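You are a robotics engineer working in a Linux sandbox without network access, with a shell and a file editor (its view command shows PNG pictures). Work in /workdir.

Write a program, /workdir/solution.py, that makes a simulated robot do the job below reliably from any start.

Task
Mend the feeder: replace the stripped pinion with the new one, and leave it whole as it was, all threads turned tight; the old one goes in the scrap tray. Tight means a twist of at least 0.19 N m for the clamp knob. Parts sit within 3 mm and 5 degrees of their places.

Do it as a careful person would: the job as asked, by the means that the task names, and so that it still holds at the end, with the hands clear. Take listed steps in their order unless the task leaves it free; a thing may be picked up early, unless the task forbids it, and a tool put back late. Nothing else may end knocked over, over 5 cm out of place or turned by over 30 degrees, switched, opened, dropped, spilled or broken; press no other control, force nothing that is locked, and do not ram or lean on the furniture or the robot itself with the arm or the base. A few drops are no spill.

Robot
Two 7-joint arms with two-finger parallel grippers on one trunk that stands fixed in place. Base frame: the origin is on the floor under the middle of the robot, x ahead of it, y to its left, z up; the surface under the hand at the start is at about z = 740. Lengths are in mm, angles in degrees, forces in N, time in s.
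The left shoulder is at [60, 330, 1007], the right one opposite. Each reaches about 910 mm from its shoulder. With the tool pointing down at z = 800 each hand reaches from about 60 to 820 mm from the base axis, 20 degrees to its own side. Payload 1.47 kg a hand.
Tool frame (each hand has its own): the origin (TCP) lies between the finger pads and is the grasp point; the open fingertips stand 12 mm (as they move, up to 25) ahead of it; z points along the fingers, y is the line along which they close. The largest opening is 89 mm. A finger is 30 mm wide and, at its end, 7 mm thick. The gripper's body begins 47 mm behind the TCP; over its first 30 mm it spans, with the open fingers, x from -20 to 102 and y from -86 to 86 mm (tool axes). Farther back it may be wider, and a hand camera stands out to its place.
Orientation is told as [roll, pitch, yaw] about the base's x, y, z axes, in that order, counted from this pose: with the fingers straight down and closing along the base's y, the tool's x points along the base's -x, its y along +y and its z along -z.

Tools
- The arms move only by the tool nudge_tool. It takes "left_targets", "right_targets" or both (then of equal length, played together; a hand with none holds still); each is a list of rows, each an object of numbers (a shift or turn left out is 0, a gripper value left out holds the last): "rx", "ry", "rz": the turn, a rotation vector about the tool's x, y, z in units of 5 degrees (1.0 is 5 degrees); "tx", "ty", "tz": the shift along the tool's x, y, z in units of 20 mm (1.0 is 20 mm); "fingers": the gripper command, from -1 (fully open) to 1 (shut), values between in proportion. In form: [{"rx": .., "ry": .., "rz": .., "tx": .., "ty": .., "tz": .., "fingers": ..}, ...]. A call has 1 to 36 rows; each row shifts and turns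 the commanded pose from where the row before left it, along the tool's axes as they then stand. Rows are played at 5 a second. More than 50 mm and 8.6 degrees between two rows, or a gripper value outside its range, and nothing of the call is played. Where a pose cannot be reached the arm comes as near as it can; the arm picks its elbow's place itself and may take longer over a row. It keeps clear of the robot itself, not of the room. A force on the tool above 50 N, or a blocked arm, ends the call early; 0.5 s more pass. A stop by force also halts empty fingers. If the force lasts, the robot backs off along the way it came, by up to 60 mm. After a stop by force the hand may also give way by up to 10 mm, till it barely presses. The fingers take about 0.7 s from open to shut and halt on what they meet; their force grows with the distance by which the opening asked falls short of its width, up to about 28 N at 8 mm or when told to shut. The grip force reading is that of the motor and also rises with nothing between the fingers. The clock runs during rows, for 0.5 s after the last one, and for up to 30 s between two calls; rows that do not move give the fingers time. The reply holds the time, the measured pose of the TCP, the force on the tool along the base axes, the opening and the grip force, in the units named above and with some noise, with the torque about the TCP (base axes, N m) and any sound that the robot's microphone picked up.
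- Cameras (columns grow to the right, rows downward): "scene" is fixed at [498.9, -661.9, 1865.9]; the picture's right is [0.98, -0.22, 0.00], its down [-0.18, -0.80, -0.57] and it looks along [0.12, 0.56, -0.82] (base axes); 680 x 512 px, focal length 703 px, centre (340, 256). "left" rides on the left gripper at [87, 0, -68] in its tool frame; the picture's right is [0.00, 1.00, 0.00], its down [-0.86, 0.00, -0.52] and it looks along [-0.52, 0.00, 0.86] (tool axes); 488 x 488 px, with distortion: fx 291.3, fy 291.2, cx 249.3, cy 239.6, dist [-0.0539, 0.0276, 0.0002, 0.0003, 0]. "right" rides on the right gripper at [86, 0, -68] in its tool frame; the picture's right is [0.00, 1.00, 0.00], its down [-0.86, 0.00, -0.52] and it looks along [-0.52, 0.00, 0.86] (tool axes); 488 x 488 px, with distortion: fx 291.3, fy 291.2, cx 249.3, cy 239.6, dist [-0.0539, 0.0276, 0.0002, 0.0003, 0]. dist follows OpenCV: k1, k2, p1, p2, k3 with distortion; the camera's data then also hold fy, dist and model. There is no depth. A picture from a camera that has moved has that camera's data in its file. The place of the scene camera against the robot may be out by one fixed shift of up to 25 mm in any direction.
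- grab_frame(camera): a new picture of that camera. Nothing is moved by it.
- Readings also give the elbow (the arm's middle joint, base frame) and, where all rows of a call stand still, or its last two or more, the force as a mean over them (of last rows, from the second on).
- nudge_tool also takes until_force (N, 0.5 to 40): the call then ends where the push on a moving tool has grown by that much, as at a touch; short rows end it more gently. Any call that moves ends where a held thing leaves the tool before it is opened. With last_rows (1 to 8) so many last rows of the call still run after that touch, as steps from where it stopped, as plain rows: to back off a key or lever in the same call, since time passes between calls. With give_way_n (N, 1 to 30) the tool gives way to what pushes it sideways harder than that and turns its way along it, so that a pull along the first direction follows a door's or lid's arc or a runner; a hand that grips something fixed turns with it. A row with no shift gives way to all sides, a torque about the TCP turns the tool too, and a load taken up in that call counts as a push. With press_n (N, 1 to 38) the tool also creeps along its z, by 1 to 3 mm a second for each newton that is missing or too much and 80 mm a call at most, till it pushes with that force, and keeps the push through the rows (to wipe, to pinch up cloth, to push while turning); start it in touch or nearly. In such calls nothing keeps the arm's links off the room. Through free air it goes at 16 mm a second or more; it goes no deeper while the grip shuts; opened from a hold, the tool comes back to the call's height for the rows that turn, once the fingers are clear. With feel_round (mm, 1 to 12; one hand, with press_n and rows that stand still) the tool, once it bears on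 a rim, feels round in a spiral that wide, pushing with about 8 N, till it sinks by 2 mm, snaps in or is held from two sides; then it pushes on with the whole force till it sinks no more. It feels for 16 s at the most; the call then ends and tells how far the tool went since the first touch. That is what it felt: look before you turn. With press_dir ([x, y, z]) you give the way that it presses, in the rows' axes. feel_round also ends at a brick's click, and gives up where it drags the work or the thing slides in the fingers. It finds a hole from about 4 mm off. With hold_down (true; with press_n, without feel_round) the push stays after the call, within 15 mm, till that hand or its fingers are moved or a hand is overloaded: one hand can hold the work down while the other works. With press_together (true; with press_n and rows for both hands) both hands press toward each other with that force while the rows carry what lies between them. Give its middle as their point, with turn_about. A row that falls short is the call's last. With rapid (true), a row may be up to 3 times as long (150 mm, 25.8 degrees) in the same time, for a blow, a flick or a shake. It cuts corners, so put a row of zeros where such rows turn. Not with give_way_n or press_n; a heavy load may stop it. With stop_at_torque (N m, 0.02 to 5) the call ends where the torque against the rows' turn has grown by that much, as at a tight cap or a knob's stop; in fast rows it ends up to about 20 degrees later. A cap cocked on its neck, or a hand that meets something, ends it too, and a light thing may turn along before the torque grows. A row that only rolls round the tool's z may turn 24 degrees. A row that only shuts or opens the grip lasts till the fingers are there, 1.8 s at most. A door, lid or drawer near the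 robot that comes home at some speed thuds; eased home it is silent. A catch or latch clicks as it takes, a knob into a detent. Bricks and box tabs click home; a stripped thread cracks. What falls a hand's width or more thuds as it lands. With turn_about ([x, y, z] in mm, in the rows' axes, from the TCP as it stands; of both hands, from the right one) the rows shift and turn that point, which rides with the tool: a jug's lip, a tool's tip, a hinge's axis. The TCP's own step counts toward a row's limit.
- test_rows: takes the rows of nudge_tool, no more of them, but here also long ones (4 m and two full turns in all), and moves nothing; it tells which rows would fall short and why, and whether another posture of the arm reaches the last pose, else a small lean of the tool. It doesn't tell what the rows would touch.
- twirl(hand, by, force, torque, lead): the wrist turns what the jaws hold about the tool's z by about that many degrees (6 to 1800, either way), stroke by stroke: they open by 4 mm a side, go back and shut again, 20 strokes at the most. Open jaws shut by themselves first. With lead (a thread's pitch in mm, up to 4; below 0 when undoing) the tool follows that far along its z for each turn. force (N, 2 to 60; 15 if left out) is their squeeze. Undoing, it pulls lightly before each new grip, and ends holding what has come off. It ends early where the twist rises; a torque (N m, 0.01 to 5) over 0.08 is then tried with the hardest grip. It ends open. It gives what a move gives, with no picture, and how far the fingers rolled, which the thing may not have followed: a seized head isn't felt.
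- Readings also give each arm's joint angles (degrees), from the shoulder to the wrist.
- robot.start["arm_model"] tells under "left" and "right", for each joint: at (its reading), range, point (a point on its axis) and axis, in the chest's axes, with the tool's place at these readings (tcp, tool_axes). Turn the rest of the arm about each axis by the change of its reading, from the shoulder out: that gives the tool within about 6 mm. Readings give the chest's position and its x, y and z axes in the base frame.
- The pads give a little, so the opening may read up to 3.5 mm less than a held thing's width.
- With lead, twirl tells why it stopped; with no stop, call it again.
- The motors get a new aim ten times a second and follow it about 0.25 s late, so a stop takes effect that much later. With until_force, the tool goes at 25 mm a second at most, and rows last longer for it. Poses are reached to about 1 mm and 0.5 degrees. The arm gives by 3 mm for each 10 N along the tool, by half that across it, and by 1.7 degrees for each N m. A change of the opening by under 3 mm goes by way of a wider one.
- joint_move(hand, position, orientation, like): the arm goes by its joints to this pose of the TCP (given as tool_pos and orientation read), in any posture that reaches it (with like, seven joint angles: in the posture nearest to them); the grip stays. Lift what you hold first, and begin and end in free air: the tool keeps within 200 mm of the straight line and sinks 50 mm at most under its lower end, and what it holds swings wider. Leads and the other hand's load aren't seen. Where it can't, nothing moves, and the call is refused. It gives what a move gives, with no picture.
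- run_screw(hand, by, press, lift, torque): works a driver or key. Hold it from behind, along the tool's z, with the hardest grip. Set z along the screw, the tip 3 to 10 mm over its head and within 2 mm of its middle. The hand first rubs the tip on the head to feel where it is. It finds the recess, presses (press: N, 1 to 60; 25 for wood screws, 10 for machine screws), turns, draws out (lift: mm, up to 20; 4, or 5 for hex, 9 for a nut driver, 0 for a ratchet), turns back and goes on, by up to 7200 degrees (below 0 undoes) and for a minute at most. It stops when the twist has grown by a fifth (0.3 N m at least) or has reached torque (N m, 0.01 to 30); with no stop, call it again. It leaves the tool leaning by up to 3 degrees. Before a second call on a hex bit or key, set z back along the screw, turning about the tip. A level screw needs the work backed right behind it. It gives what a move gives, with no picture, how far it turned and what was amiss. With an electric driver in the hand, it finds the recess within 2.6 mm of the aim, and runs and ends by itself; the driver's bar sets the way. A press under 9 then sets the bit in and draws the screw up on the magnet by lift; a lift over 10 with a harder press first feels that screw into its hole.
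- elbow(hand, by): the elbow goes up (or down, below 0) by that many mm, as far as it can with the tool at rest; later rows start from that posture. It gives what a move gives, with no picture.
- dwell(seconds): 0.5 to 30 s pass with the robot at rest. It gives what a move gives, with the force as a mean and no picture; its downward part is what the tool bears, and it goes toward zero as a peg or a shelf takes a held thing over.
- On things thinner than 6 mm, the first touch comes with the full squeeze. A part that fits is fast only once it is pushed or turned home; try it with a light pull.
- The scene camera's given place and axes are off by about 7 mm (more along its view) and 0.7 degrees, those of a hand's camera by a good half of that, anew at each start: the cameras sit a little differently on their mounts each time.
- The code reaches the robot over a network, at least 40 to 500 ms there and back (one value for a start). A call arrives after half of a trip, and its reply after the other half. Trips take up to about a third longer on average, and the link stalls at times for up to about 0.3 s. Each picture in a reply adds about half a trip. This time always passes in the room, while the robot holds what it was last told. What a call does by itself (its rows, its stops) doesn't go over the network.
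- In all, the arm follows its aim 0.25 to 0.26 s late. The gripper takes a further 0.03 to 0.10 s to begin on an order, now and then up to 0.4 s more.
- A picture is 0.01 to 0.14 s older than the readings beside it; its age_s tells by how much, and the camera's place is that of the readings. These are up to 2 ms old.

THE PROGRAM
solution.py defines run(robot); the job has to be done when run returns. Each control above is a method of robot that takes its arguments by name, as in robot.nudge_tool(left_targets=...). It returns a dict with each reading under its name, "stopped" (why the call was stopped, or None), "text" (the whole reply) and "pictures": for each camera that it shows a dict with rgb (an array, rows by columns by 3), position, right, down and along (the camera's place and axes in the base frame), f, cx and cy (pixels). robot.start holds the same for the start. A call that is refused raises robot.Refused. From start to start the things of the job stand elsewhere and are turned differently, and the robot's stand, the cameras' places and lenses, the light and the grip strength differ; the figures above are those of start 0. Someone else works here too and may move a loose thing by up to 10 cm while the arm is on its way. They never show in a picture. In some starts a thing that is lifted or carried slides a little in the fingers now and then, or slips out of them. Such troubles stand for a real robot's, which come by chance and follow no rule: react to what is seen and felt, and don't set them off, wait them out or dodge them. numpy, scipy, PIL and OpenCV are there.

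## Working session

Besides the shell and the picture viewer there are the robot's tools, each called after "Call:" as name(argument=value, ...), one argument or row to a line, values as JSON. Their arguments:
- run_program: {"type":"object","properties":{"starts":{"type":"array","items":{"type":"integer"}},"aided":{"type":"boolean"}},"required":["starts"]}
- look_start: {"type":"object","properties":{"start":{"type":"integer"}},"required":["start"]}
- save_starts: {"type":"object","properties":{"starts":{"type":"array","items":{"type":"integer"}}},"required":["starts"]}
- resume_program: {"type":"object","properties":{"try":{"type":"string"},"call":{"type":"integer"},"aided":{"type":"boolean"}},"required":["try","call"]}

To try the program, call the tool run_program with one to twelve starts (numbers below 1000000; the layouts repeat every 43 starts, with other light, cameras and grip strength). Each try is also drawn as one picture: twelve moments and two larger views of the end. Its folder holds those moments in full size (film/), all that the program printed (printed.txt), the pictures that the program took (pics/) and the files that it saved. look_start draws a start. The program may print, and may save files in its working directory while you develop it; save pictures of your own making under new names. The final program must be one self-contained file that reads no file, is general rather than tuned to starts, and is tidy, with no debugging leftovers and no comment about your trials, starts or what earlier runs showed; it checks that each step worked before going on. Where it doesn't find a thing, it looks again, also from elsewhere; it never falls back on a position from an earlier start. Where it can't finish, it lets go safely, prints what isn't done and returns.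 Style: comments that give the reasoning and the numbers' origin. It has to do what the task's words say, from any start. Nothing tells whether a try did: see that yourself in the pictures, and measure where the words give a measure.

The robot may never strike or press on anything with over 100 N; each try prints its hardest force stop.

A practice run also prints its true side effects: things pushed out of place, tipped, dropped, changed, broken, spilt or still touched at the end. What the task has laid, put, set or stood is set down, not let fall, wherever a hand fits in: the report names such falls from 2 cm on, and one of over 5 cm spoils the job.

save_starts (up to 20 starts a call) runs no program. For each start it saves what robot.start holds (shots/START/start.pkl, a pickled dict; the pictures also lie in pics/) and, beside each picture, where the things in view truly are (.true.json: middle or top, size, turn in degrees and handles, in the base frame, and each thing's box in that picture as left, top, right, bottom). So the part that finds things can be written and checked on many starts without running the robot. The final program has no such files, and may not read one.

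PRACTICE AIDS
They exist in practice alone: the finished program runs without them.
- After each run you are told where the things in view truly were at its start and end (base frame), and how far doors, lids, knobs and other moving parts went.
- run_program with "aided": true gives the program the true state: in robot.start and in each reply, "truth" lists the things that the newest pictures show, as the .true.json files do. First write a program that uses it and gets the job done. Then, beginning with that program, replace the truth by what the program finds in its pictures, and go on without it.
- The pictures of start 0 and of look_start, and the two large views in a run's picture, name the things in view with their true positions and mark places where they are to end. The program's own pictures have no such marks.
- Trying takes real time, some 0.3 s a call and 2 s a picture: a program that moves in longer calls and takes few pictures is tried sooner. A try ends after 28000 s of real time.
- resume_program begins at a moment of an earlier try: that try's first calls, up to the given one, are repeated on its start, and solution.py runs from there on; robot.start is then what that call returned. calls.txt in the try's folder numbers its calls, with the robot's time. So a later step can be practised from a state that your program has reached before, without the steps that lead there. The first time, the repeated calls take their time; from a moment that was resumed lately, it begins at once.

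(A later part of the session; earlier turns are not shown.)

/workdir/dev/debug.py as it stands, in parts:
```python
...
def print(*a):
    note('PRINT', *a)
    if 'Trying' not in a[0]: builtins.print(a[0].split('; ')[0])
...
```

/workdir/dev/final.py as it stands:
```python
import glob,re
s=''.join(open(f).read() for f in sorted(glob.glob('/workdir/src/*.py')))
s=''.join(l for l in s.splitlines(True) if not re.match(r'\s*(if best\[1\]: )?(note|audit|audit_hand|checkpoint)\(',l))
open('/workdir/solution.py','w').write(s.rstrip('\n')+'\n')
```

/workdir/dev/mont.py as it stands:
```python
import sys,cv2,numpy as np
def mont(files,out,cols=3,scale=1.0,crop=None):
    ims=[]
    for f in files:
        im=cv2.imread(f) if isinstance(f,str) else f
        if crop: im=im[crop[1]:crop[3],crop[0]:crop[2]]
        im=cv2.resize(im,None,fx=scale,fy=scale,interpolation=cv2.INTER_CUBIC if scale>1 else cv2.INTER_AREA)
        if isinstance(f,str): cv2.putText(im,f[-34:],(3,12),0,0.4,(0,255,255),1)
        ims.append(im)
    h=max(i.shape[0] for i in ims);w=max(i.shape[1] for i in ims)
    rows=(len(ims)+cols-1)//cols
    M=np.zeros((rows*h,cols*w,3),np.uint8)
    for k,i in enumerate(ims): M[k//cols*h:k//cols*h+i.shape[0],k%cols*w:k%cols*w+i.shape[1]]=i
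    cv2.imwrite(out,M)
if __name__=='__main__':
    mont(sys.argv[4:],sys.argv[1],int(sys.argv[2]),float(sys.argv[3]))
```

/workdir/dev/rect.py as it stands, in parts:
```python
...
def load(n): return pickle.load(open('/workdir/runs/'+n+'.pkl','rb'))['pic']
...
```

```bash
cd /workdir && sed -n 331,600p src/6_job.py
```

```text
                for thing in (self.tray, part):
                    if not thing.known:
                        self.find(thing)
                if step(part):
                    return self.bumps.clear()
            except Trouble as trouble:
                print(f"Trying again: {trouble}.")
                mishaps.append(str(trouble))
                unsettled = True
                if len(mishaps) > 9 or sum("not found" in mishap for mishap in mishaps) > 1:
                    raise
        raise Trouble("it did not come to an end")


# ---------------------------------------------------------------- the job

PITCH = 1.0       # of the M6 studs
TIGHT = 0.33      # N m: well over the 0.19 asked for, as the wrist's reading is good to about 0.05
GUIDED = 10.0     # below this height a part is on its studs or in mesh, and slides home by itself
KNOB_GRIP = 11 + TIP     # from a knob's seat up to the TCP: the fingertips then pass 2 mm over the bridge's ribs


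class Job(Handling):
    """The steps.  Each does one move towards its end and tells whether that end is reached."""

    def on_feeder(self, part):
        return Block(self.feeder, box((-85, 85), (-48, 48), (35, 150))).distance(part.pose(part.points)).min() < 0

    def seated(self, part):
        """Looks whether a part sits on its seat.  Its studs or shaft leave it only the height to be wrong in."""
        seat = Pose(part.seat.p, spin(part.pose.yaw))
        pose, share = refine(part, seat, [self.look()], (0, 0, 5, 0, 0, 5) if part.round else (1, 1, 5, 0, 0, 5))
        note("seated", part.name, round(share, 2), pose.p - seat.p)
        part.pose, part.known = seat, share > 0.45 and norm(pose.p - seat.p) < 2.2
        audit("seated", part)
        return part.known

    def reach_knob(self, knob):
        """Puts the open fingers of the nearer hand round a knob on its stud."""
        place = knob.seat.raised(KNOB_GRIP).p
        self.use(min(self.arms, key=lambda arm: arm.stretch(tool_pose(place, 0)) - 0.02 * (arm is self.arm)))
        pose = tool_pose(place, 120 * self.arm.sign)
        self.travel(self.above(pose))
        self.arm.grip(26 + PLAY)
        self.lower(knob, pose)

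    def twirl(self, knob, by, **options):
        """Centres the hand on the stud again, high enough for the way down, and turns.  Tells why that stopped."""
        arm = self.arm
        place = knob.seat.raised(KNOB_GRIP + max(0, by / 360 * PITCH - 0.5)).p
        arm.settle(tool_pose(place, arm.coordinates()[6]), 0.6)
        reply = self.link.call("twirl", hand=arm.side, by=by, force=30, lead=float(np.sign(by) * PITCH), **options)
        note("twirl", by, reply["stopped"], reply.get("fingers rolled"), arm.tool.p)
        return reply["stopped"] or ""

    def unscrew(self, knob):
        """Turns a knob off its stud, some 6.5 turns, and sets it on the bench.

        Each call starts at the same height, so that the knob rises into a deep grip.
        """
        self.reach_knob(knob)
        arm, stop = self.arm, ""
        for _ in range(6):
            if "come off" not in stop and "hold nothing" not in stop:
                stop = self.twirl(knob, -850)
        if "come off" not in stop:
            knob.known = False
            raise Trouble(f"the clamp knob did not come off ({stop or 'it turns on and on'})")
        arm.grip(0)
        knob.pose = Pose(arm.tool([0, 0, TIP + 7]), spin(arm.tool.yaw))
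        self.hold(knob)
        self.lift()
        self.put_by()

    def remove(self, part):
        """Gets a knob or the bridge off the feeder."""
        if not self.on_feeder(part):
            return True
        if part in self.knobs and part.near_seat(9):
            self.unscrew(part)
        else:
            self.set_aside(part)
        return False

    def scrap(self, part):
        """Gets the old pinion into the tray."""
        if self.in_tray(part.pose(part.middle)):
            return True
        goals = [(0, part.resting(self.tray.pose.p, spin(yaw) @ part.pose.R, BENCH + 4)) for yaw in range(0, 360, 30)]
        plan = self.plan(part, [grip for grip in self.any_grips(part) if grip[2] <= 20], lambda *_: goals)
        if not plan:      # no one arm reaches both: hand it over by way of the bench
            self.set_aside(part)
            return False
        *how, goal = plan
        self.take(part, *how)
        if not self.confirm(self.tray, self.carry(goal)):
            raise Trouble("the scrap tray is no longer where it was")
        self.set_down(goal)
        return False

    def fetch(self, part, seat):
        """Brings a part over a seat in a straight grip, and gives the seat turned to suit that grip.

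        Where the part first has to be righted or moved into the open, does one such move and gives None.
        """
        def goals(arm, grip, _):
            """The bridge is best put back as it was; a knob needs the wrist wound back, ready for its first turn."""
            return [(300 * k * (part is self.bridge), goal) for k, goal in enumerate(part.alike(seat))
                    if part not in self.knobs or arm.coordinates(goal @ grip)[6] > 170 * arm.sign + 85]

        on_bench, standing = part.bottom() < BENCH + 1.5, part.pose.tilt <= 8
        if on_bench and standing and (plan := self.plan(part, [(0, yaw, 0, 0) for yaw in part.grip_yaws()], goals)):
            *how, goal = plan
            self.take(part, *how)
            self.carry(goal, part.depth + 12)
            return min(part.alike(goal), key=lambda pose: abs(wrap(pose.yaw - (self.arm.tool @ self.in_hand).yaw)))
        stand_up = self.turn_over if part is self.bridge and part.pose.tilt > 135 else self.tip_up
        if standing or not (on_bench and stand_up(part)):
            self.set_aside(part)
        part.known &= on_bench and standing      # one picture doesn't show which way up it is
        return None

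    def offer(self, target):
        """Holds the part just over the tips that are to enter it."""
        if self.arm.move(target.raised(self.held.depth + 4), step=4, until_force=4):
            raise Trouble(f"the {self.held.name} met something above its seat")
        self.arm.settle(target.raised(self.held.depth + 2.5), 0.4)

    def sink(self, target, force=10):
        """Lowers the part, letting the studs guide it.  Gives the height over its seat at which it stops."""
        arm = self.arm
        arm.move(arm.tool.at_height(target.p[2] - 5), step=1.5, until_force=force, give_way_n=2)
        note("sink", arm.tool.p - target.p, arm.read("contact_force"))
        return arm.tool.p[2] - target.p[2]

    def feel_round(self):
        self.arm.play([{}] * 3, press_n=8, feel_round=4)
        note("feel", self.arm.tool.p)

    def install(self, part):
        """Puts the new pinion on its shaft or the bridge on its studs."""
        if part.near_seat(2.5):
            return True
        if not (goal := self.fetch(part, part.seat)):
            return False
        arm, grip = self.arm, self.in_hand.inverse()
        target, entered = goal @ grip, part.depth - 4
        self.offer(target)
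        height = self.sink(target)
        if height > entered:
            self.feel_round()
            height = self.sink(target)
        # Past the shaft's round tip, the hexagon and then the teeth may have to be turned into line.
        for angle in (0, 4, -4, 10, -10, 17, -17, 24, 30, 36):
            if GUIDED < height <= entered:
                arm.move(goal.raised(height + 2) @ Pose(R=spin(angle)) @ grip, step=2)
                height = self.sink(target)
        if height > GUIDED:
            raise Trouble(f"the {part.name} stops {height:.0f} mm above its seat")
        pose = arm.tool @ self.in_hand
        if abs(twist := wrap(goal.yaw - pose.yaw, 30)) > 2:      # leave the teeth standing as they were
            arm.move(pose @ Pose(R=spin(twist)) @ grip, stop_at_torque=0.1)
        self.release()
        return self.seated(part)

    def start_thread(self, goal):
        """Sets the held knob on its stud, gives it its first turn without letting go, and tries it with a pull."""
        arm, knob, grip = self.arm, self.held, self.in_hand.inverse()

        def turned(pose, angles):
            return [pose @ Pose(R=spin(-angle)) @ grip for angle in angles]

        for attempt in range(3):
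            self.offer(goal @ grip)
            self.sink(goal @ grip, 5)
            if attempt:
                self.feel_round()
            on_tip = Pose((arm.tool @ self.in_hand).p, goal.R)
            arm.move(*turned(on_tip, np.arange(7.5, 211, 7.5)), press_n=5, give_way_n=3)
            note("first turn", arm.tool.p - (goal @ grip).p, arm.read("contact_force"))
            low = arm.tool
            arm.move(low.raised(10), step=1, until_force=10)
            if arm.tool.p[2] < low.p[2] + 2.5:
                knob.pose, self.held = goal, None
                arm.grip(26 + PLAY)
                return
            arm.move(*turned(goal.raised(6), (140, 70, 0)))
        raise Trouble("the clamp knob's thread did not take")

    def screw_on(self, knob):
        """Gets a knob onto its stud and turns it tight."""
        if knob.near_seat(9):
            self.reach_knob(knob)
        elif goal := self.fetch(knob, knob.seat.raised(6)):
            self.start_thread(goal)
        else:
            return False
        stop, turns = "", 0
        while not stop and turns < 12:
            stop = self.twirl(knob, 540, torque=TIGHT)
            turns += self.link.readings["fingers rolled"] / 360
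        slipping = re.search(r"at about ([\d.]+) N m", stop)      # a weak grip may slip when it is tight enough
        tight = "rose to the torque" in stop or (slipping and float(slipping[1]) > 0.25)
        self.arm.grip(26 + PLAY)
        self.arm.move(self.above(self.arm.tool), step=10)
        if (self.seated(knob) or turns > 5) and tight:
            knob.known = True
            return True
        if tight:
            self.unscrew(knob)
            raise Trouble("the clamp knob bound before it was down")
        raise Trouble(f"the clamp knob is not tight ({stop or 'it turns freely'})")

    def check_tray(self):
        """The tray and the old pinion are all that is still loose: sees that nobody has parted them."""
        if view := self.look_at(self.tray.pose.p + 12 * UP, 250):
            self.confirm(self.tray, view)
            self.confirm(self.old, view)
        self.persist(self.scrap, self.old)

    def steps(self):
        return [("finding the feeder, the new pinion and the tray", self.survey),
                ("taking the first knob off", self.persist, self.remove, self.knobs[1]),
                ("taking the second knob off", self.persist, self.remove, self.knobs[0]),
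                ("taking the bridge off", self.persist, self.remove, self.bridge),
                ("putting the old pinion in the tray", self.persist, self.scrap, self.old),
                ("fitting the new pinion", self.persist, self.install, self.new),
                ("putting the bridge back", self.persist, self.install, self.bridge),
                ("tightening the first knob", self.persist, self.screw_on, self.knobs[0]),
                ("tightening the second knob", self.persist, self.screw_on, self.knobs[1]),
                ("a last look at the tray", self.check_tray),
                ("moving the hands clear", self.park)]

    def give_up(self):
        """Leaves nothing in the hand and gets it out of the way."""
        try:
            self.recover()
        except Trouble:
            if self.held:      # then it goes on whatever is under it
                self.arm.move(self.arm.tool.at_height(BENCH + TIP), step=3, until_force=3)
                self.release()
        self.park()


def run(robot):
    job = Job(robot)
    steps = job.steps()
    try:
        while steps:
            _, step, *arguments = steps[0]
            checkpoint(job, steps)
            step(*arguments)
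            steps.pop(0)
        print("The feeder is mended.")
    except Trouble as trouble:
        print(f"Stopped because {trouble}. Not done: {'; '.join(step[0] for step in steps)}.")
        try:
            job.give_up()
        except Trouble as further:
            print(f"The hand may not be clear: {further}.")
```

```bash
cd /workdir && python3 dev/final.py && python3 -m py_compile solution.py && awk 'length>120' solution.py; wc solution.py; grep -n "note(\|audit\|checkpoint\|truth\|open(" solution.py; python3 -m pyflakes solution.py 2>&1 | head
```

```text
 1596  9655 77950 solution.py
python3.13: No module named pyflakes
```

Call:
run_program(
  starts=[100,101,102,103,104,105,106,107,108,109,110,111],
  aided=false,
)

```text
start 100: the program ran to its end; ended at 1113 s after 278 calls; force stops 0; side effects: none; picture: runs/027_start100/film.png
truly, at the start (base frame, mm): new pinion middle [727.0, 186.0, 753.0], turned 131.0 degrees; gear bridge middle [655.0, 100.0, 836.0], turned -90.0 degrees; clamp knob middle [655.0, 166.0, 843.0], turned -90.0 degrees; clamp knob middle [655.0, 34.0, 843.0], turned -90.0 degrees; stripped pinion middle [655.0, 130.0, 811.0], turned -90.0 degrees; scrap tray top [526.0, -34.0, 744.0], turned -96.0 degrees; scrap tray middle [526.0, -34.0, 755.0], turned -96.0 degrees
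truly, at the end (base frame, mm): new pinion middle [655.0, 130.0, 811.0], turned 150.0 degrees; gear bridge middle [655.0, 100.0, 836.0], turned -90.0 degrees; clamp knob middle [655.0, 166.0, 843.0], turned -131.0 degrees; clamp knob middle [655.0, 34.0, 843.0], turned -122.0 degrees; stripped pinion middle [526.0, -32.0, 757.0], turned -90.0 degrees; scrap tray top [526.0, -34.0, 744.0], turned -96.0 degrees; yellow relay middle [605.0, 495.0, 753.0], turned -84.0 degrees; terminal block middle [605.0, 555.0, 751.0], turned -94.0 degrees
Trying again: the clamp knob did not come to rest where it should.
Trying again: the clamp knob did not come to rest where it should.
Trying again: the clamp knob did not come to rest where it should.
The feeder is mended.

start 101: the program ran to its end; ended at 1177 s after 294 calls; force stops 0; side effects: none; picture: runs/027_start101/film.png
truly, at the start (base frame, mm): new pinion middle [427.0, 146.0, 753.0], turned 95.0 degrees; gear bridge middle [655.0, -50.0, 836.0], turned -90.0 degrees; clamp knob middle [655.0, 16.0, 843.0], turned -90.0 degrees; clamp knob middle [655.0, -116.0, 843.0], turned -90.0 degrees; stripped pinion middle [655.0, -20.0, 811.0], turned -90.0 degrees; scrap tray top [515.0, -122.0, 744.0], turned -92.0 degrees; scrap tray middle [515.0, -122.0, 755.0], turned -92.0 degrees
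truly, at the end (base frame, mm): new pinion middle [655.0, -20.0, 811.0], turned 89.0 degrees; gear bridge middle [655.0, -49.0, 836.0], turned -90.0 degrees; clamp knob middle [655.0, 16.0, 843.0], turned -125.0 degrees; clamp knob middle [655.0, -116.0, 843.0], turned -26.0 degrees; stripped pinion middle [516.0, -121.0, 757.0], turned -90.0 degrees; scrap tray top [515.0, -122.0, 744.0], turned -92.0 degrees; terminal block middle [605.0, 405.0, 751.0], turned -94.0 degrees; yellow relay middle [605.0, 345.0, 753.0], turned -84.0 degrees; terminal block middle [605.0, 460.0, 751.0], turned -85.0 degrees; scrap tray middle [515.0, -122.0, 755.0], turned -92.0 degrees
The feeder is mended.

start 102: the program ran to its end; ended at 1127 s after 284 calls; force stops 0; side effects: none; picture: runs/027_start102/film.png
truly, at the start (base frame, mm): new pinion middle [714.0, 59.0, 753.0], turned -150.0 degrees; gear bridge middle [605.0, 100.0, 836.0], turned -90.0 degrees; clamp knob middle [605.0, 166.0, 843.0], turned -90.0 degrees; clamp knob middle [605.0, 34.0, 843.0], turned -90.0 degrees; stripped pinion middle [605.0, 130.0, 811.0], turned -90.0 degrees; scrap tray top [632.0, -102.0, 744.0], turned -99.0 degrees; scrap tray middle [632.0, -102.0, 755.0], turned -99.0 degrees; pad packet middle [675.0, 360.0, 751.0], turned -100.0 degrees; yellow relay middle [555.0, 495.0, 753.0], turned -84.0 degrees
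truly, at the end (base frame, mm): new pinion middle [605.0, 130.0, 811.0], turned -150.0 degrees; gear bridge middle [605.0, 100.0, 836.0], turned -90.0 degrees; clamp knob middle [605.0, 166.0, 843.0], turned -122.0 degrees; clamp knob middle [605.0, 34.0, 843.0], turned -123.0 degrees; stripped pinion middle [631.0, -103.0, 757.0], turned -90.0 degrees; scrap tray top [632.0, -102.0, 744.0], turned -99.0 degrees; clip packet middle [635.0, -360.0, 751.0], turned -1.0 degrees
The feeder is mended.

start 103: the program ran to its end; ended at 1091 s after 271 calls; force stops 0; side effects: none; picture: runs/027_start103/film.png
truly, at the start (base frame, mm): new pinion middle [585.0, 69.0, 753.0], turned -36.0 degrees; gear bridge middle [605.0, -100.0, 836.0], turned -90.0 degrees; clamp knob middle [605.0, -34.0, 843.0], turned -90.0 degrees; clamp knob middle [605.0, -166.0, 843.0], turned -90.0 degrees; stripped pinion middle [605.0, -70.0, 811.0], turned -90.0 degrees; scrap tray top [603.0, -340.0, 744.0], turned -96.0 degrees; scrap tray middle [603.0, -340.0, 755.0], turned -96.0 degrees; yellow relay middle [555.0, 295.0, 753.0], turned -84.0 degrees; pad packet middle [675.0, 160.0, 751.0], turned -100.0 degrees
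truly, at the end (base frame, mm): new pinion middle [605.0, -70.0, 811.0], turned -30.0 degrees; gear bridge middle [605.0, -99.0, 836.0], turned -90.0 degrees; clamp knob middle [605.0, -34.0, 843.0], turned -22.0 degrees; clamp knob middle [605.0, -166.0, 843.0], turned -22.0 degrees; stripped pinion middle [604.0, -339.0, 757.0], turned -88.0 degrees; scrap tray top [603.0, -340.0, 744.0], turned -96.0 degrees; terminal block middle [555.0, 410.0, 751.0], turned -85.0 degrees; terminal block middle [555.0, 355.0, 751.0], turned -94.0 degrees; yellow relay middle [555.0, 295.0, 753.0], turned -84.0 degrees; scrap tray middle [603.0, -340.0, 755.0], turned -96.0 degrees; clip packet middle [635.0, -560.0, 751.0], turned -1.0 degrees
The feeder is mended.

start 104: the program ran to its end; ended at 1165 s after 303 calls; force stops 0; side effects: none; picture: runs/027_start104/film.png
truly, at the start (base frame, mm): new pinion middle [743.0, 8.0, 753.0], turned 85.0 degrees; gear bridge middle [655.0, 0.0, 836.0], turned -90.0 degrees; clamp knob middle [655.0, 66.0, 843.0], turned -90.0 degrees; clamp knob middle [655.0, -66.0, 843.0], turned -90.0 degrees; stripped pinion middle [655.0, 30.0, 811.0], turned -90.0 degrees; scrap tray top [626.0, -217.0, 744.0], turned -85.0 degrees; scrap tray middle [626.0, -217.0, 755.0], turned -85.0 degrees
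truly, at the end (base frame, mm): new pinion middle [655.0, 30.0, 811.0], turned 90.0 degrees; gear bridge middle [655.0, 0.0, 836.0], turned -90.0 degrees; clamp knob middle [655.0, 66.0, 843.0], turned -122.0 degrees; clamp knob middle [655.0, -66.0, 843.0], turned -22.0 degrees; stripped pinion middle [626.0, -217.0, 757.0], turned -90.0 degrees; scrap tray top [626.0, -217.0, 744.0], turned -85.0 degrees; yellow relay middle [605.0, 395.0, 753.0], turned -84.0 degrees; terminal block middle [605.0, 455.0, 751.0], turned -94.0 degrees; terminal block middle [605.0, 510.0, 751.0], turned -85.0 degrees
The feeder is mended.

start 105: the program ran to its end; ended at 1150 s after 299 calls; force stops 0; side effects: none; picture: runs/027_start105/film.png
truly, at the start (base frame, mm): new pinion middle [670.0, 97.0, 753.0], turned 43.0 degrees; gear bridge middle [605.0, -50.0, 836.0], turned -90.0 degrees; clamp knob middle [605.0, 16.0, 843.0], turned -90.0 degrees; clamp knob middle [605.0, -116.0, 843.0], turned -90.0 degrees; stripped pinion middle [605.0, -20.0, 811.0], turned -90.0 degrees; scrap tray top [511.0, -266.0, 744.0], turned -82.0 degrees; scrap tray middle [511.0, -266.0, 755.0], turned -82.0 degrees; yellow relay middle [555.0, 345.0, 753.0], turned -84.0 degrees; pad packet middle [675.0, 210.0, 751.0], turned -100.0 degrees; terminal block middle [555.0, 405.0, 751.0], turned -94.0 degrees; terminal block middle [555.0, 460.0, 751.0], turned -85.0 degrees
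truly, at the end (base frame, mm): new pinion middle [605.0, -20.0, 811.0], turned 30.0 degrees; gear bridge middle [605.0, -49.0, 836.0], turned -90.0 degrees; clamp knob middle [605.0, 16.0, 843.0], turned -124.0 degrees; clamp knob middle [605.0, -116.0, 843.0], turned -52.0 degrees; stripped pinion middle [511.0, -268.0, 757.0], turned -90.0 degrees; scrap tray top [511.0, -266.0, 744.0], turned -82.0 degrees; scrap tray middle [511.0, -266.0, 755.0], turned -82.0 degrees; clip packet middle [635.0, -510.0, 751.0], turned -1.0 degrees
The feeder is mended.

start 106: the program ran to its end; ended at 1131 s after 272 calls; force stops 0; side effects: none; picture: runs/027_start106/film.png
truly, at the start (base frame, mm): new pinion middle [510.0, -137.0, 753.0], turned -115.0 degrees; gear bridge middle [605.0, -50.0, 836.0], turned -90.0 degrees; clamp knob middle [605.0, 16.0, 843.0], turned -90.0 degrees; clamp knob middle [605.0, -116.0, 843.0], turned -90.0 degrees; stripped pinion middle [605.0, -20.0, 811.0], turned -90.0 degrees; scrap tray top [552.0, -272.0, 744.0], turned -118.0 degrees; scrap tray middle [552.0, -272.0, 755.0], turned -118.0 degrees
truly, at the end (base frame, mm): new pinion middle [605.0, -20.0, 811.0], turned -90.0 degrees; gear bridge middle [605.0, -49.0, 836.0], turned -90.0 degrees; clamp knob middle [605.0, 16.0, 843.0], turned -128.0 degrees; clamp knob middle [605.0, -116.0, 843.0], turned -56.0 degrees; stripped pinion middle [552.0, -273.0, 757.0], turned -91.0 degrees; scrap tray top [552.0, -272.0, 744.0], turned -118.0 degrees; terminal block middle [555.0, 405.0, 751.0], turned -94.0 degrees; yellow relay middle [555.0, 345.0, 753.0], turned -84.0 degrees; terminal block middle [555.0, 460.0, 751.0], turned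 -85.0 degrees; scrap tray middle [552.0, -272.0, 755.0], turned -118.0 degrees; clip packet middle [635.0, -510.0, 751.0], turned -1.0 degrees
The feeder is mended.

start 107: the program ran to its end; ended at 1148 s after 315 calls; force stops 0; side effects: none; picture: runs/027_start107/film.png
truly, at the start (base frame, mm): new pinion middle [682.0, 105.0, 753.0], turned 40.0 degrees; gear bridge middle [655.0, -50.0, 836.0], turned -90.0 degrees; clamp knob middle [655.0, 16.0, 843.0], turned -90.0 degrees; clamp knob middle [655.0, -116.0, 843.0], turned -90.0 degrees; stripped pinion middle [655.0, -20.0, 811.0], turned -90.0 degrees; scrap tray top [515.0, -120.0, 744.0], turned -104.0 degrees; scrap tray middle [515.0, -120.0, 755.0], turned -104.0 degrees
truly, at the end (base frame, mm): new pinion middle [655.0, -20.0, 811.0], turned 31.0 degrees; gear bridge middle [655.0, -49.0, 836.0], turned -91.0 degrees; clamp knob middle [655.0, 16.0, 843.0], turned -127.0 degrees; clamp knob middle [655.0, -116.0, 843.0], turned -25.0 degrees; stripped pinion middle [516.0, -120.0, 757.0], turned -90.0 degrees; terminal block middle [605.0, 405.0, 751.0], turned -94.0 degrees; yellow relay middle [605.0, 345.0, 753.0], turned -84.0 degrees; terminal block middle [605.0, 460.0, 751.0], turned -85.0 degrees; scrap tray middle [515.0, -120.0, 755.0], turned -104.0 degrees
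Trying again: the gear bridge is no longer where it was.
The feeder is mended.

start 108: the program ran to its end; ended at 1217 s after 313 calls; force stops 0; side effects: none; picture: runs/027_start108/film.png
truly, at the start (base frame, mm): new pinion middle [597.0, 236.0, 753.0], turned 111.0 degrees; gear bridge middle [605.0, 0.0, 836.0], turned -90.0 degrees; clamp knob middle [605.0, 66.0, 843.0], turned -90.0 degrees; clamp knob middle [605.0, -66.0, 843.0], turned -90.0 degrees; stripped pinion middle [605.0, 30.0, 811.0], turned -90.0 degrees; scrap tray top [672.0, -201.0, 744.0], turned -86.0 degrees
truly, at the end (base frame, mm): new pinion middle [605.0, 30.0, 811.0], turned 90.0 degrees; gear bridge middle [606.0, 0.0, 836.0], turned -90.0 degrees; clamp knob middle [605.0, 66.0, 843.0], turned -124.0 degrees; clamp knob middle [605.0, -66.0, 843.0], turned -55.0 degrees; stripped pinion middle [673.0, -200.0, 757.0], turned -89.0 degrees; scrap tray top [672.0, -201.0, 744.0], turned -86.0 degrees; yellow relay middle [555.0, 395.0, 753.0], turned -84.0 degrees; clip packet middle [635.0, -460.0, 751.0], turned -1.0 degrees
The feeder is mended.

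start 109: the program ran to its end; ended at 1098 s after 271 calls; force stops 0; side effects: none; picture: runs/027_start109/film.png
truly, at the start (base frame, mm): new pinion middle [400.0, 161.0, 753.0], turned 111.0 degrees; gear bridge middle [605.0, 0.0, 836.0], turned -90.0 degrees; clamp knob middle [605.0, 66.0, 843.0], turned -90.0 degrees; clamp knob middle [605.0, -66.0, 843.0], turned -90.0 degrees; stripped pinion middle [605.0, 30.0, 811.0], turned -90.0 degrees; scrap tray top [706.0, -173.0, 744.0], turned -81.0 degrees
truly, at the end (base frame, mm): new pinion middle [605.0, 30.0, 811.0], turned 90.0 degrees; gear bridge middle [605.0, 0.0, 836.0], turned -90.0 degrees; clamp knob middle [605.0, 66.0, 843.0], turned -124.0 degrees; clamp knob middle [605.0, -66.0, 843.0], turned -52.0 degrees; stripped pinion middle [707.0, -173.0, 757.0], turned -90.0 degrees; scrap tray top [706.0, -173.0, 744.0], turned -81.0 degrees; clip packet middle [635.0, -460.0, 751.0], turned -1.0 degrees
The feeder is mended.

start 110: the program ran to its end; ended at 1043 s after 273 calls; force stops 0; side effects: none; picture: runs/027_start110/film.png
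truly, at the start (base frame, mm): new pinion middle [695.0, 95.0, 753.0], turned 159.0 degrees; gear bridge middle [605.0, 100.0, 836.0], turned -90.0 degrees; clamp knob middle [605.0, 166.0, 843.0], turned -90.0 degrees; clamp knob middle [605.0, 34.0, 843.0], turned -90.0 degrees; stripped pinion middle [605.0, 130.0, 811.0], turned -90.0 degrees; scrap tray top [605.0, -125.0, 744.0], turned -120.0 degrees; pad packet middle [675.0, 360.0, 751.0], turned -100.0 degrees; yellow relay middle [555.0, 495.0, 753.0], turned -84.0 degrees; scrap tray middle [605.0, -125.0, 755.0], turned -120.0 degrees
truly, at the end (base frame, mm): new pinion middle [605.0, 130.0, 811.0], turned 150.0 degrees; gear bridge middle [605.0, 100.0, 836.0], turned -90.0 degrees; clamp knob middle [605.0, 166.0, 843.0], turned -129.0 degrees; clamp knob middle [605.0, 34.0, 843.0], turned -122.0 degrees; stripped pinion middle [606.0, -126.0, 757.0], turned -90.0 degrees; scrap tray top [605.0, -125.0, 744.0], turned -120.0 degrees; yellow relay middle [555.0, 495.0, 753.0], turned -84.0 degrees; clip packet middle [635.0, -360.0, 751.0], turned -1.0 degrees
The feeder is mended.

start 111: the program ran to its end; ended at 1050 s after 251 calls; force stops 0; side effects: none; picture: runs/027_start111/film.png
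truly, at the start (base frame, mm): new pinion middle [451.0, 83.0, 753.0], turned 176.0 degrees; gear bridge middle [605.0, 0.0, 836.0], turned -90.0 degrees; clamp knob middle [605.0, 66.0, 843.0], turned -90.0 degrees; clamp knob middle [605.0, -66.0, 843.0], turned -90.0 degrees; stripped pinion middle [605.0, 30.0, 811.0], turned -90.0 degrees; scrap tray top [500.0, -161.0, 744.0], turned -79.0 degrees; scrap tray middle [500.0, -161.0, 755.0], turned -79.0 degrees
truly, at the end (base frame, mm): new pinion middle [605.0, 30.0, 811.0], turned 150.0 degrees; gear bridge middle [605.0, -1.0, 836.0], turned -90.0 degrees; clamp knob middle [605.0, 66.0, 843.0], turned -123.0 degrees; clamp knob middle [605.0, -66.0, 843.0], turned -56.0 degrees; stripped pinion middle [500.0, -161.0, 757.0], turned -90.0 degrees; scrap tray top [500.0, -161.0, 744.0], turned -79.0 degrees; yellow relay middle [555.0, 395.0, 753.0], turned -84.0 degrees; terminal block middle [555.0, 455.0, 751.0], turned -94.0 degrees; terminal block middle [555.0, 510.0, 751.0], turned -85.0 degrees; scrap tray middle [500.0, -161.0, 755.0], turned -79.0 degrees; clip packet middle [635.0, -460.0, 751.0], turned -1.0 degrees
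The feeder is mended.
```

```bash
cd /workdir && cp solution.py dev/solution_027.py && cp -r src dev/src_027 && ls runs/027_start100 runs/027_start100/pics | head -80 && cat runs/027_start100/printed.txt && sed -n 1,140p runs/027_start100/calls.txt | cut -c1-200
```

```text
runs/027_start100:
calls.txt
film
film.png
pics
printed.txt
solution.py

runs/027_start100/pics:
000_left.json
000_left.png
000_right.json
000_right.png
000_scene.json
000_scene.png
005_left.json
005_left.png
009_left.json
009_left.png
013_left.json
013_left.png
017_left.json
017_left.png
021_left.json
021_left.png
025_left.json
025_left.png
029_left.json
029_left.png
035_right.json
035_right.png
039_right.json
039_right.png
043_right.json
043_right.png
047_right.json
047_right.png
051_right.json
051_right.png
055_right.json
055_right.png
059_right.json
059_right.png
063_right.json
063_right.png
069_left.json
069_left.png
073_left.json
073_left.png
093_left.json
093_left.png
101_left.json
101_left.png
121_left.json
121_left.png
126_left.json
126_left.png
131_left.json
131_left.png
137_left.json
137_left.png
145_left.json
145_left.png
148_left.json
148_left.png
151_left.json
151_left.png
156_left.json
156_left.png
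163_left.json
163_left.png
170_left.json
170_left.png
175_left.json
175_left.png
182_left.json
182_left.png
189_left.json
189_left.png
193_left.json
Trying again: the clamp knob did not come to rest where it should.
Trying again: the clamp knob did not come to rest where it should.
Trying again: the clamp knob did not come to rest where it should.
The feeder is mended.
1 4.9 s nudge_tool
2 11.1 s nudge_tool
3 12.3 s dwell
4 12.6 s grab_frame
5 16.9 s nudge_tool
6 18.2 s dwell
7 18.4 s grab_frame
8 20.9 s nudge_tool
9 22.1 s dwell
10 22.4 s grab_frame
11 26.3 s nudge_tool
12 27.6 s dwell
13 27.9 s grab_frame
14 31.7 s nudge_tool
15 33.0 s dwell
16 33.2 s grab_frame
17 38.4 s nudge_tool
18 39.6 s dwell
19 39.9 s grab_frame
20 43.8 s nudge_tool
21 45.1 s dwell
22 45.3 s grab_frame
23 52.5 s nudge_tool
24 58.9 s nudge_tool
25 60.2 s dwell
26 60.5 s grab_frame
27 62.7 s nudge_tool
28 64.0 s dwell
29 64.2 s grab_frame
30 68.2 s nudge_tool
31 69.4 s dwell
32 69.6 s grab_frame
33 73.3 s nudge_tool
34 74.6 s dwell
35 74.9 s grab_frame
36 80.0 s nudge_tool
37 81.2 s dwell
38 81.5 s grab_frame
39 85.4 s nudge_tool
40 86.7 s dwell
41 87.0 s grab_frame
42 93.3 s nudge_tool
43 94.6 s dwell
44 94.8 s grab_frame
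45 99.0 s nudge_tool
46 100.2 s dwell
47 100.5 s grab_frame
48 107.0 s nudge_tool
49 112.8 s nudge_tool
50 114.0 s dwell
51 114.3 s grab_frame
52 120.8 s nudge_tool
53 122.1 s dwell
54 122.3 s grab_frame
55 128.2 s nudge_tool
56 129.5 s nudge_tool
57 131.5 s nudge_tool
58 133.0 s nudge_tool
59 197.4 s twirl
60 198.4 s nudge_tool
61 199.3 s nudge_tool
62 273.2 s twirl
63 274.3 s nudge_tool
64 275.3 s nudge_tool
65 310.8 s twirl
66 311.8 s nudge_tool
67 313.1 s nudge_tool
68 315.9 s nudge_tool
69 317.1 s dwell
70 317.4 s grab_frame
71 319.9 s nudge_tool
72 322.4 s nudge_tool
73 323.6 s nudge_tool
74 325.5 s nudge_tool
75 326.5 s nudge_tool
76 327.7 s dwell
77 328.0 s grab_frame
78 334.0 s nudge_tool
79 335.5 s nudge_tool
80 337.6 s nudge_tool
81 339.2 s nudge_tool
82 404.5 s twirl
83 405.6 s nudge_tool
84 406.6 s nudge_tool
85 407.5 s nudge_tool
86 469.6 s twirl
87 470.6 s nudge_tool
88 471.6 s nudge_tool
89 516.3 s twirl
90 517.3 s nudge_tool
91 518.4 s nudge_tool
92 521.6 s nudge_tool
93 522.8 s dwell
94 523.1 s grab_frame
95 526.4 s nudge_tool
96 527.8 s nudge_tool
97 529.2 s nudge_tool
98 530.5 s dwell
99 530.7 s grab_frame
100 533.0 s nudge_tool
101 534.4 s nudge_tool
102 535.8 s nudge_tool
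103 537.1 s dwell
104 537.3 s grab_frame
105 539.6 s nudge_tool
106 540.9 s nudge_tool
107 542.4 s nudge_tool
108 543.6 s dwell
109 543.9 s grab_frame
110 546.4 s nudge_tool
111 547.6 s nudge_tool
112 549.6 s nudge_tool
113 550.6 s nudge_tool
114 553.2 s nudge_tool
115 554.5 s nudge_tool
116 555.8 s dwell
117 556.0 s grab_frame
118 558.8 s nudge_tool
119 560.0 s dwell
120 560.2 s grab_frame
121 565.3 s nudge_tool
122 566.6 s dwell
123 566.8 s grab_frame
124 570.8 s nudge_tool
125 572.2 s nudge_tool
126 573.5 s dwell
127 573.8 s grab_frame
128 575.9 s nudge_tool
129 577.6 s nudge_tool
130 578.7 s nudge_tool
131 580.7 s nudge_tool
132 584.8 s nudge_tool
133 586.0 s dwell
134 586.2 s grab_frame
135 588.7 s nudge_tool
136 591.1 s nudge_tool
137 592.3 s nudge_tool
138 594.2 s nudge_tool
139 595.2 s nudge_tool
140 596.4 s dwell
```

View /workdir/runs/027_start100/film.png

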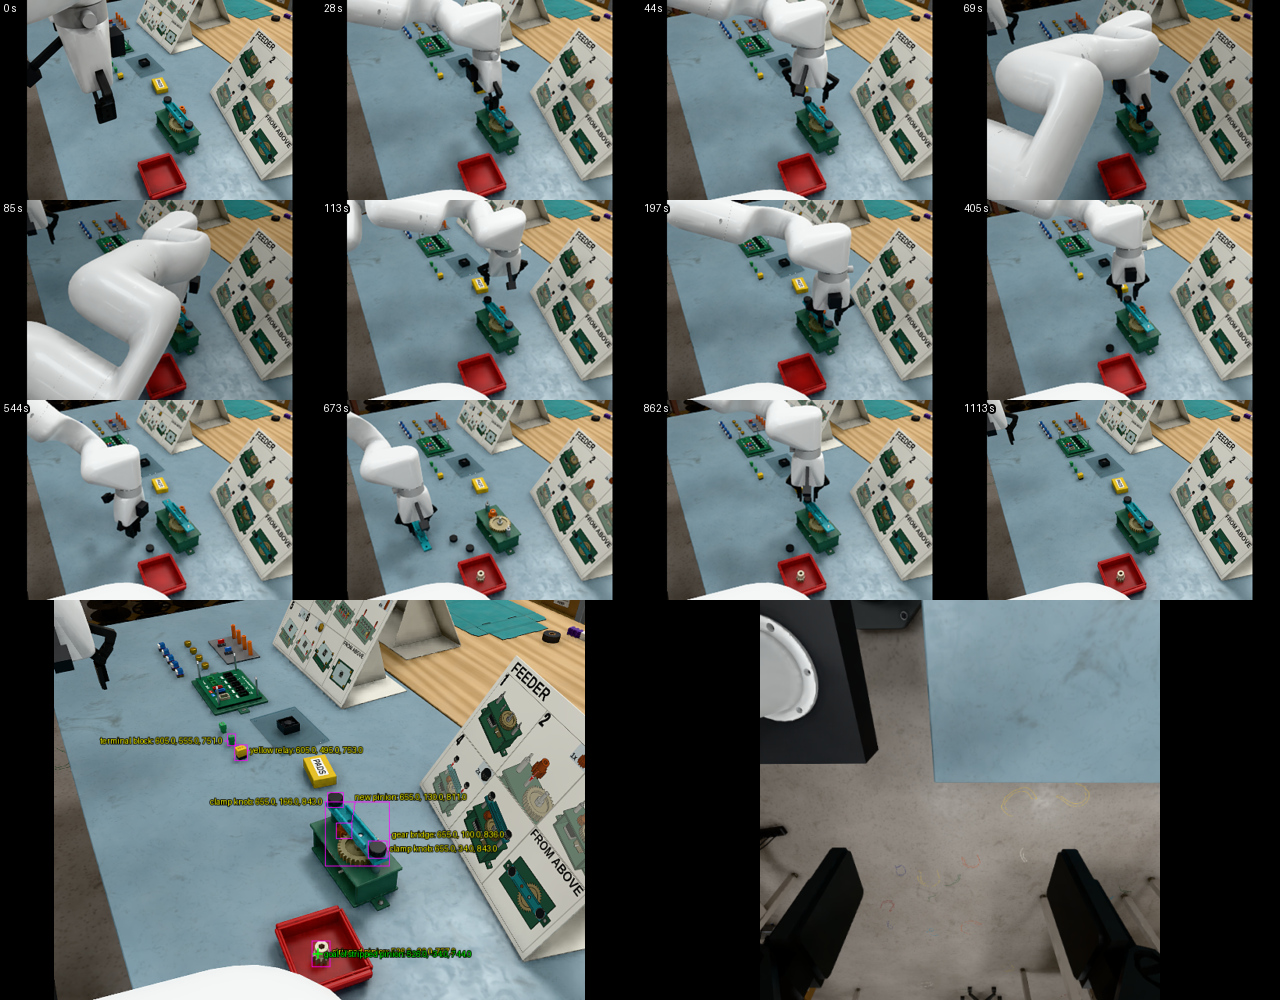

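```bash
cd /workdir && cat > solution.py <<'E'
def run(robot):
    print(robot.start["text"])
    print(robot.dwell(seconds=1)["text"])
E
cat dev/debug.py
```

```text
# ======== DEV ONLY ========
import builtins, pickle, time, traceback
_S = dict(n=0, k=0, truth=None, t0=time.time(), t=0)
np.set_printoptions(precision=2, suppress=True, linewidth=200, legacy='1.25')
def note(*a):
    with open('log.txt', 'a') as f: builtins.print('[%d %.0fs]' % (_S['n'], _S['t']), *a, file=f)
    with open('trace.txt', 'a') as f: builtins.print('##', *a, file=f)
def print(*a):
    note('PRINT', *a)
    if 'Trying' not in a[0]: builtins.print(a[0].split('; ')[0])
def tru(key):
    return [(t['centre'], t['yaw'], t['tilt']) for t in (_S['truth'] or []) if 'centre' in t and key in t['name']]
def _true(part, pose):
    c = pose(part.middle); T = tru(part.name)
    if not T: return 'no truth', c, round(pose.yaw), round(pose.tilt)
    t = min(T, key=lambda t: norm(c - t[0]))
    return 'true', t, 'err', np.round(c - t[0], 1), 'yaw', round(wrap(pose.yaw - t[1] + (90 if part.period == 60 else 0), part.period), 1), 'tilt', round(pose.tilt, 1)
def audit(what, part): note('  ', what, part.name, *_true(part, part.pose))
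def audit_hand(job, view, pose, share):
    h = job.arm.tool.inverse() @ pose; m = job.held.middle
    note('   in hand', view.name, job.held.name, 'open', job.arm.opening, 'share', round(share, 2), 'moved', h(m) - job.in_hand(m), turn_of(h.R @ job.in_hand.R.T), '| prior', *_true(job.held, job.arm.tool @ job.in_hand), '| fit', *_true(job.held, pose)[2:])
_call = Link.call
def _logged(self, control, **k):
    r = _call(self, control, **k); _S['n'] += 1; _S['t'] = r.get('time', _S['t'])
    if control == 'grab_frame' and r.get('truth') is not None: _S['truth'] = r['truth']
    h = k.get('hand') or k.get('camera') or ('left' if 'left_targets' in k else 'right' if 'right_targets' in k else _S.get('h', 'left'))
    if h != 'scene': _S['h'] = h
    ex = [l for l in r['text'].split('\n') if not l.startswith(('left_', 'right_', 'time', 'chest', 'left joints allow', 'right joints allow', 'taken'))]
    o = {a: (len(b) if a.endswith('targets') else b) for a, b in k.items() if a not in ('hand', 'camera')}
    o = ' '.join('%s=%s' % (a.split('_')[-1][:4], b) for a, b in o.items())
    with open('trace.txt', 'a') as f:
        if 'time' in r:
            builtins.print(_S['n'], r['time'], control[:5], h[0], o, *[str(r[h + '_' + q]).replace(' ', '') for q in ('tool_pos', 'orientation', 'contact_force', 'ft_torque', 'grip_width', 'grip_force')], 'J', [round(j) for j in r[h + '_joint angles']], ' / '.join(ex).split('; the commanded')[0][:400], file=f)
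        else: builtins.print(_S['n'], 'pic', h, 'v%03d' % _S['k'], file=f)
    if any(w in r['text'] for w in ('sound', 'out of reach', 'left the', 'blocked')): note('EVENT', ' / '.join(ex)[:300])
    return r
Link.call = _logged
_view = Arm.view
def _saved(self, reply):
    v = _view(self, reply)
    p = dict(reply['pictures'][self.side]); name = 'v%03d' % _S['k']; _S['k'] += 1
    cv2.imwrite(name + '.png', p.pop('rgb')[..., ::-1])
    pickle.dump(dict(pic=p, side=self.side, mount=self.mount.copy(), seat=(self.seat.p, self.seat.R), tool=(self.tool.p, self.tool.R), opening=self.opening, truth=reply.get('truth'), n=_S['n']), open(name + '.pkl', 'wb'))
    v.name = name
    return v
Arm.view = _saved
STATE = None
def _pp(p): return p and (p.p, p.R)
def _up(p): return p and Pose(*p)
def checkpoint(job, steps):
    note('STEP', steps[0][0])
    pickle.dump(dict(left=len(steps), feeder=_pp(job.feeder), card=_pp(job.card), bare=job.bare, arm=job.arms.index(job.arm), arms=[(a.mount, _pp(a.seat)) for a in job.arms],
        parts=[(_pp(p.pose), _pp(p.seat), p.known) for p in job.parts]), open('state%d.pkl' % _S['n'], 'wb'))
def restore(job, d):
    job.feeder, job.card, job.bare, job.arm = _up(d['feeder']), _up(d['card']), d['bare'], job.arms[d['arm']]
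    for a, (m, s) in zip(job.arms, d['arms']): a.mount[:] = m; a.seat = _up(s)
    for p, (q, s, k) in zip(job.parts, d['parts']): p.pose, p.seat, p.known = _up(q), _up(s), k
_steps = Job.steps
def _resumed(self):
    steps = _steps(self)
    if STATE:
        import base64, zlib
        d = pickle.loads(zlib.decompress(base64.b64decode(STATE))); restore(self, d); steps = steps[-d['left']:]
    return experiment(self, steps) if 'experiment' in globals() else steps
Job.steps = _resumed
_run = run
def run(robot):
    try: _run(robot)
    except Exception: note(traceback.format_exc()); raise
    finally: note('real time', round(time.time() - _S['t0']), 'cpu', round(time.process_time()), 'pics', _S['k'])
```

Call:
resume_program(
  try="027_start100",
  call=95,
)

```text
start 100: the program ran to its end; ended at 528 s after 1 calls; force stops 0; side effects: fd knob0 is still touched; picture: runs/028_start100/film.png
truly, at the start (base frame, mm): new pinion middle [727.0, 186.0, 753.0], turned 131.0 degrees; gear bridge middle [655.0, 100.0, 836.0], turned -90.0 degrees; clamp knob middle [655.0, 166.0, 843.0], turned -90.0 degrees; clamp knob middle [655.0, 34.0, 843.0], turned -90.0 degrees; stripped pinion middle [655.0, 130.0, 811.0], turned -90.0 degrees; scrap tray top [526.0, -34.0, 744.0], turned -96.0 degrees; scrap tray middle [526.0, -34.0, 755.0], turned -96.0 degrees
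truly, at the end (base frame, mm): new pinion middle [727.0, 186.0, 753.0], turned 131.0 degrees; gear bridge middle [655.0, 100.0, 836.0], turned -90.0 degrees; clamp knob middle [523.0, 133.0, 748.0], turned -97.0 degrees; clamp knob middle [545.0, 80.0, 748.0], turned -106.0 degrees; stripped pinion middle [655.0, 130.0, 811.0], turned -90.0 degrees; scrap tray top [526.0, -34.0, 744.0], turned -96.0 degrees; scrap tray middle [526.0, -34.0, 755.0], turned -96.0 degrees; pad packet middle [725.0, 360.0, 751.0], turned -100.0 degrees; yellow relay middle [605.0, 495.0, 753.0], turned -84.0 degrees; leaflet middle [924.0, 7.0, 873.0], turned -105.0 degrees; terminal block middle [605.0, 555.0, 751.0], turned -94.0 degrees
time: 526.4
left_tool_pos: [522.4, 133.4, 772.4]
left_orientation: [0.1, -0.3, -60.5]
left_contact_force: [-0.7, 0.5, 0.8]
left_ft_torque: [0.01, 0.0, 0.01]
left_grip_width: 26.1
left_grip_force: 27.9
left_joint angles: [39.2, 24.5, -16.4, 121.2, 11.9, 35.5, 134.1]
left_elbow: [199.2, 236.7, 1252.7]
right_tool_pos: [317.6, -398.0, 1030.8]
right_orientation: [-0.2, -0.2, -90.5]
right_contact_force: [-0.7, 0.2, -0.3]
right_ft_torque: [-0.02, 0.01, -0.01]
right_grip_width: 88.9
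right_grip_force: 0.0
right_joint angles: [10.3, -45.2, -17.5, 141.8, -12.7, 82.4, -90.0]
right_elbow: [-107.1, -375.9, 1251.5]
left joints allow a turn about the tool's z of: [360.0, -70.0]
chest position: [-0.1, -0.3, 1007.0]
chest axes: [[1.0, 0.0, 0.0], [0.0, 1.0, 0.0], [0.0, 0.0, 1.0]]
stopped in row 12 (left hand): the force on the tool changed by as much as was asked; the commanded pose now lies on the row's line, as far along as the tool got
time: 528.1
left_tool_pos: [522.5, 133.5, 772.4]
left_orientation: [0.1, -0.3, -60.5]
left_contact_force: [0.6, 0.0, 0.5]
left_mean force: [-0.27, -0.07, 0.06]
left_ft_torque: [0.03, -0.01, -0.01]
left_grip_width: 26.1
left_grip_force: 27.5
left_joint angles: [39.2, 24.5, -16.4, 121.2, 11.8, 35.5, 134.1]
left_elbow: [199.2, 236.7, 1252.7]
right_tool_pos: [317.6, -398.0, 1030.8]
right_orientation: [-0.2, -0.2, -90.5]
right_contact_force: [-0.2, 0.5, -1.2]
right_mean force: [-0.19, 0.0, 0.09]
right_ft_torque: [0.01, -0.01, -0.01]
right_grip_width: 88.9
right_grip_force: 0.1
right_joint angles: [10.3, -45.2, -17.5, 141.8, -12.7, 82.4, -90.0]
right_elbow: [-107.1, -375.9, 1251.5]
chest position: [-0.1, -0.3, 1007.0]
chest axes: [[1.0, 0.0, 0.0], [0.0, 1.0, 0.0], [0.0, 0.0, 1.0]]
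```

```bash
cd /workdir && ls runs/027_start100/pics | grep png | tr '\n' ' '; cat dev/common.py; python3 - <<'E'
import json,glob
for f in sorted(glob.glob('runs/027_start100/pics/1[0-5]*.json')):
    d=json.load(open(f)); print(f, d.get('position'))
E
```

```text
000_left.png 000_right.png 000_scene.png 005_left.png 009_left.png 013_left.png 017_left.png 021_left.png 025_left.png 029_left.png 035_right.png 039_right.png 043_right.png 047_right.png 051_right.png 055_right.png 059_right.png 063_right.png 069_left.png 073_left.png 093_left.png 101_left.png 121_left.png 126_left.png 131_left.png 137_left.png 145_left.png 148_left.png 151_left.png 156_left.png 163_left.png 170_left.png 175_left.png 182_left.png 189_left.png 193_left.png 202_left.png 213_left.png 217_left.png 228_left.png 237_left.png 242_left.png 249_left.png 278_left.png 283_left.png 290_left.png 311_left.png 315_left.png import glob,pickle,sys,numpy as np,cv2
sys.path.insert(0,'/workdir/dev')
exec(compile(''.join(open(f).read() for f in sorted(glob.glob('/workdir/src/*.py'))),'sol','exec'),globals())
from mont import mont
np.set_printoptions(precision=2,suppress=True,linewidth=170)
def tool_of(r,h): return Pose(r[h+'_tool_pos'],Rotation.from_euler('xyz',r[h+'_orientation'],degrees=True).as_matrix()@np.diag([-1,1,-1.]))
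def oldview(n,m):
    d=pickle.load(open('/workdir/runs/'+n+'.pkl','rb'))
    T=tool_of(d['last'],'left')
    return View(d['pic'],T.inverse()@camera_pose(d['pic']),m,T,d['last']['left_grip_width'])
def overlay(v,solids,sc=2,own=True):
    im=cv2.resize(np.clip(v.rgb[...,::-1],0,255).astype(np.uint8),None,fx=sc,fy=sc,interpolation=cv2.INTER_CUBIC)
    if own:
        cs,_=cv2.findContours(cv2.resize(v.own.astype(np.uint8),None,fx=sc,fy=sc),cv2.RETR_LIST,cv2.CHAIN_APPROX_NONE);cv2.drawContours(im,cs,-1,(255,0,255),1)
    for pieces,pose in solids:
        pts,n=v.outline(pieces,pose)
        for u in (v.project(pose(pts))+.5)*sc-.5:
            if 0<=u[0]<im.shape[1]-1 and 0<=u[1]<im.shape[0]-1: im[int(round(u[1])),int(round(u[0]))]=(0,255,255)
    return im
def rundir(r): return glob.glob('/workdir/runs/%03d_*'%r)[0] if isinstance(r,int) else '/workdir/runs/%03d_start%d'%r
def loadv(r,k,m=None):
    b=rundir(r)+'/v%03d'%k;d=pickle.load(open(b+'.pkl','rb'));d['pic']['rgb']=cv2.imread(b+'.png')[...,::-1].copy()
    if 'seat' in d: seat=Pose(*d['seat'])
    else:
        d0=pickle.load(open(rundir(r)+'/v%03d.pkl'%(d['side']=='right'),'rb'));seat=Pose(*d0['tool']).inverse()@camera_pose(d0['pic'])
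    v=View(d['pic'],seat,d['mount'] if m is None else m,Pose(*d['tool']),d['opening']);v.side=d['side'];v.truth=d['truth'];v.name='v%03d'%k;v.pic=d['pic']
    return v
def note(*a): print(*a)
def audit(*a): pass
def labels(v):
    im=np.full(v.shape+(3,),(255,0,255),np.uint8)
    for c,b in dict(bench=(160,140,120),paper=(255,255,255),brass=(0,200,200),beige=(150,200,220),green=(0,130,0),teal=(255,200,0),orange=(0,130,255),red=(0,0,220),black=(0,0,0)).items(): im[v.mask(c)]=b
    im[v.own]=70
    return im
class FakeRobot:
    start=pickle.load(open('/workdir/shots/0/start.pkl','rb'))
def loadjob(r,n=None):
    fs=sorted(glob.glob(rundir(r)+'/state*.pkl'),key=lambda f:int(f.split('state')[-1][:-4]))
    f=[f for f in fs if n is None or int(f.split('state')[-1][:-4])<=n][-1]
    d=pickle.load(open(f,'rb'));job=Job(FakeRobot);up=lambda p:p and Pose(*p)
    job.feeder,job.card,job.bare,job.arm=up(d['feeder']),up(d['card']),d['bare'],job.arms[d['arm']]
    for a,(m,s) in zip(job.arms,d['arms']): a.mount[:]=m;a.seat=up(s)
    for p,(q,s,k) in zip(job.parts,d['parts']): p.pose,p.seat,p.known=up(q),up(s),k
    return job
runs/027_start100/pics/101_left.json [517.0, 161.8, 884.8]
runs/027_start100/pics/121_left.json [472.7, 219.2, 884.1]
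runs/027_start100/pics/126_left.json [477.3, 209.9, 862.5]
runs/027_start100/pics/131_left.json [476.2, 209.1, 862.7]
runs/027_start100/pics/137_left.json [473.1, 215.7, 870.8]
runs/027_start100/pics/145_left.json [482.0, 268.5, 1014.5]
runs/027_start100/pics/148_left.json [485.9, 247.9, 874.2]
runs/027_start100/pics/151_left.json [579.2, 127.4, 903.1]
runs/027_start100/pics/156_left.json [655.5, 13.5, 968.5]
```

```bash
cd /workdir && python3 - <<'E'
import cv2,numpy as np
ims=[cv2.imread('runs/027_start100/pics/%03d_left.png'%k) for k in (101,121,126,137)]
cv2.imwrite('dev/m1.png',np.vstack([np.hstack(ims[:2]),np.hstack(ims[2:])]))
E
```

```text
(no output)
```

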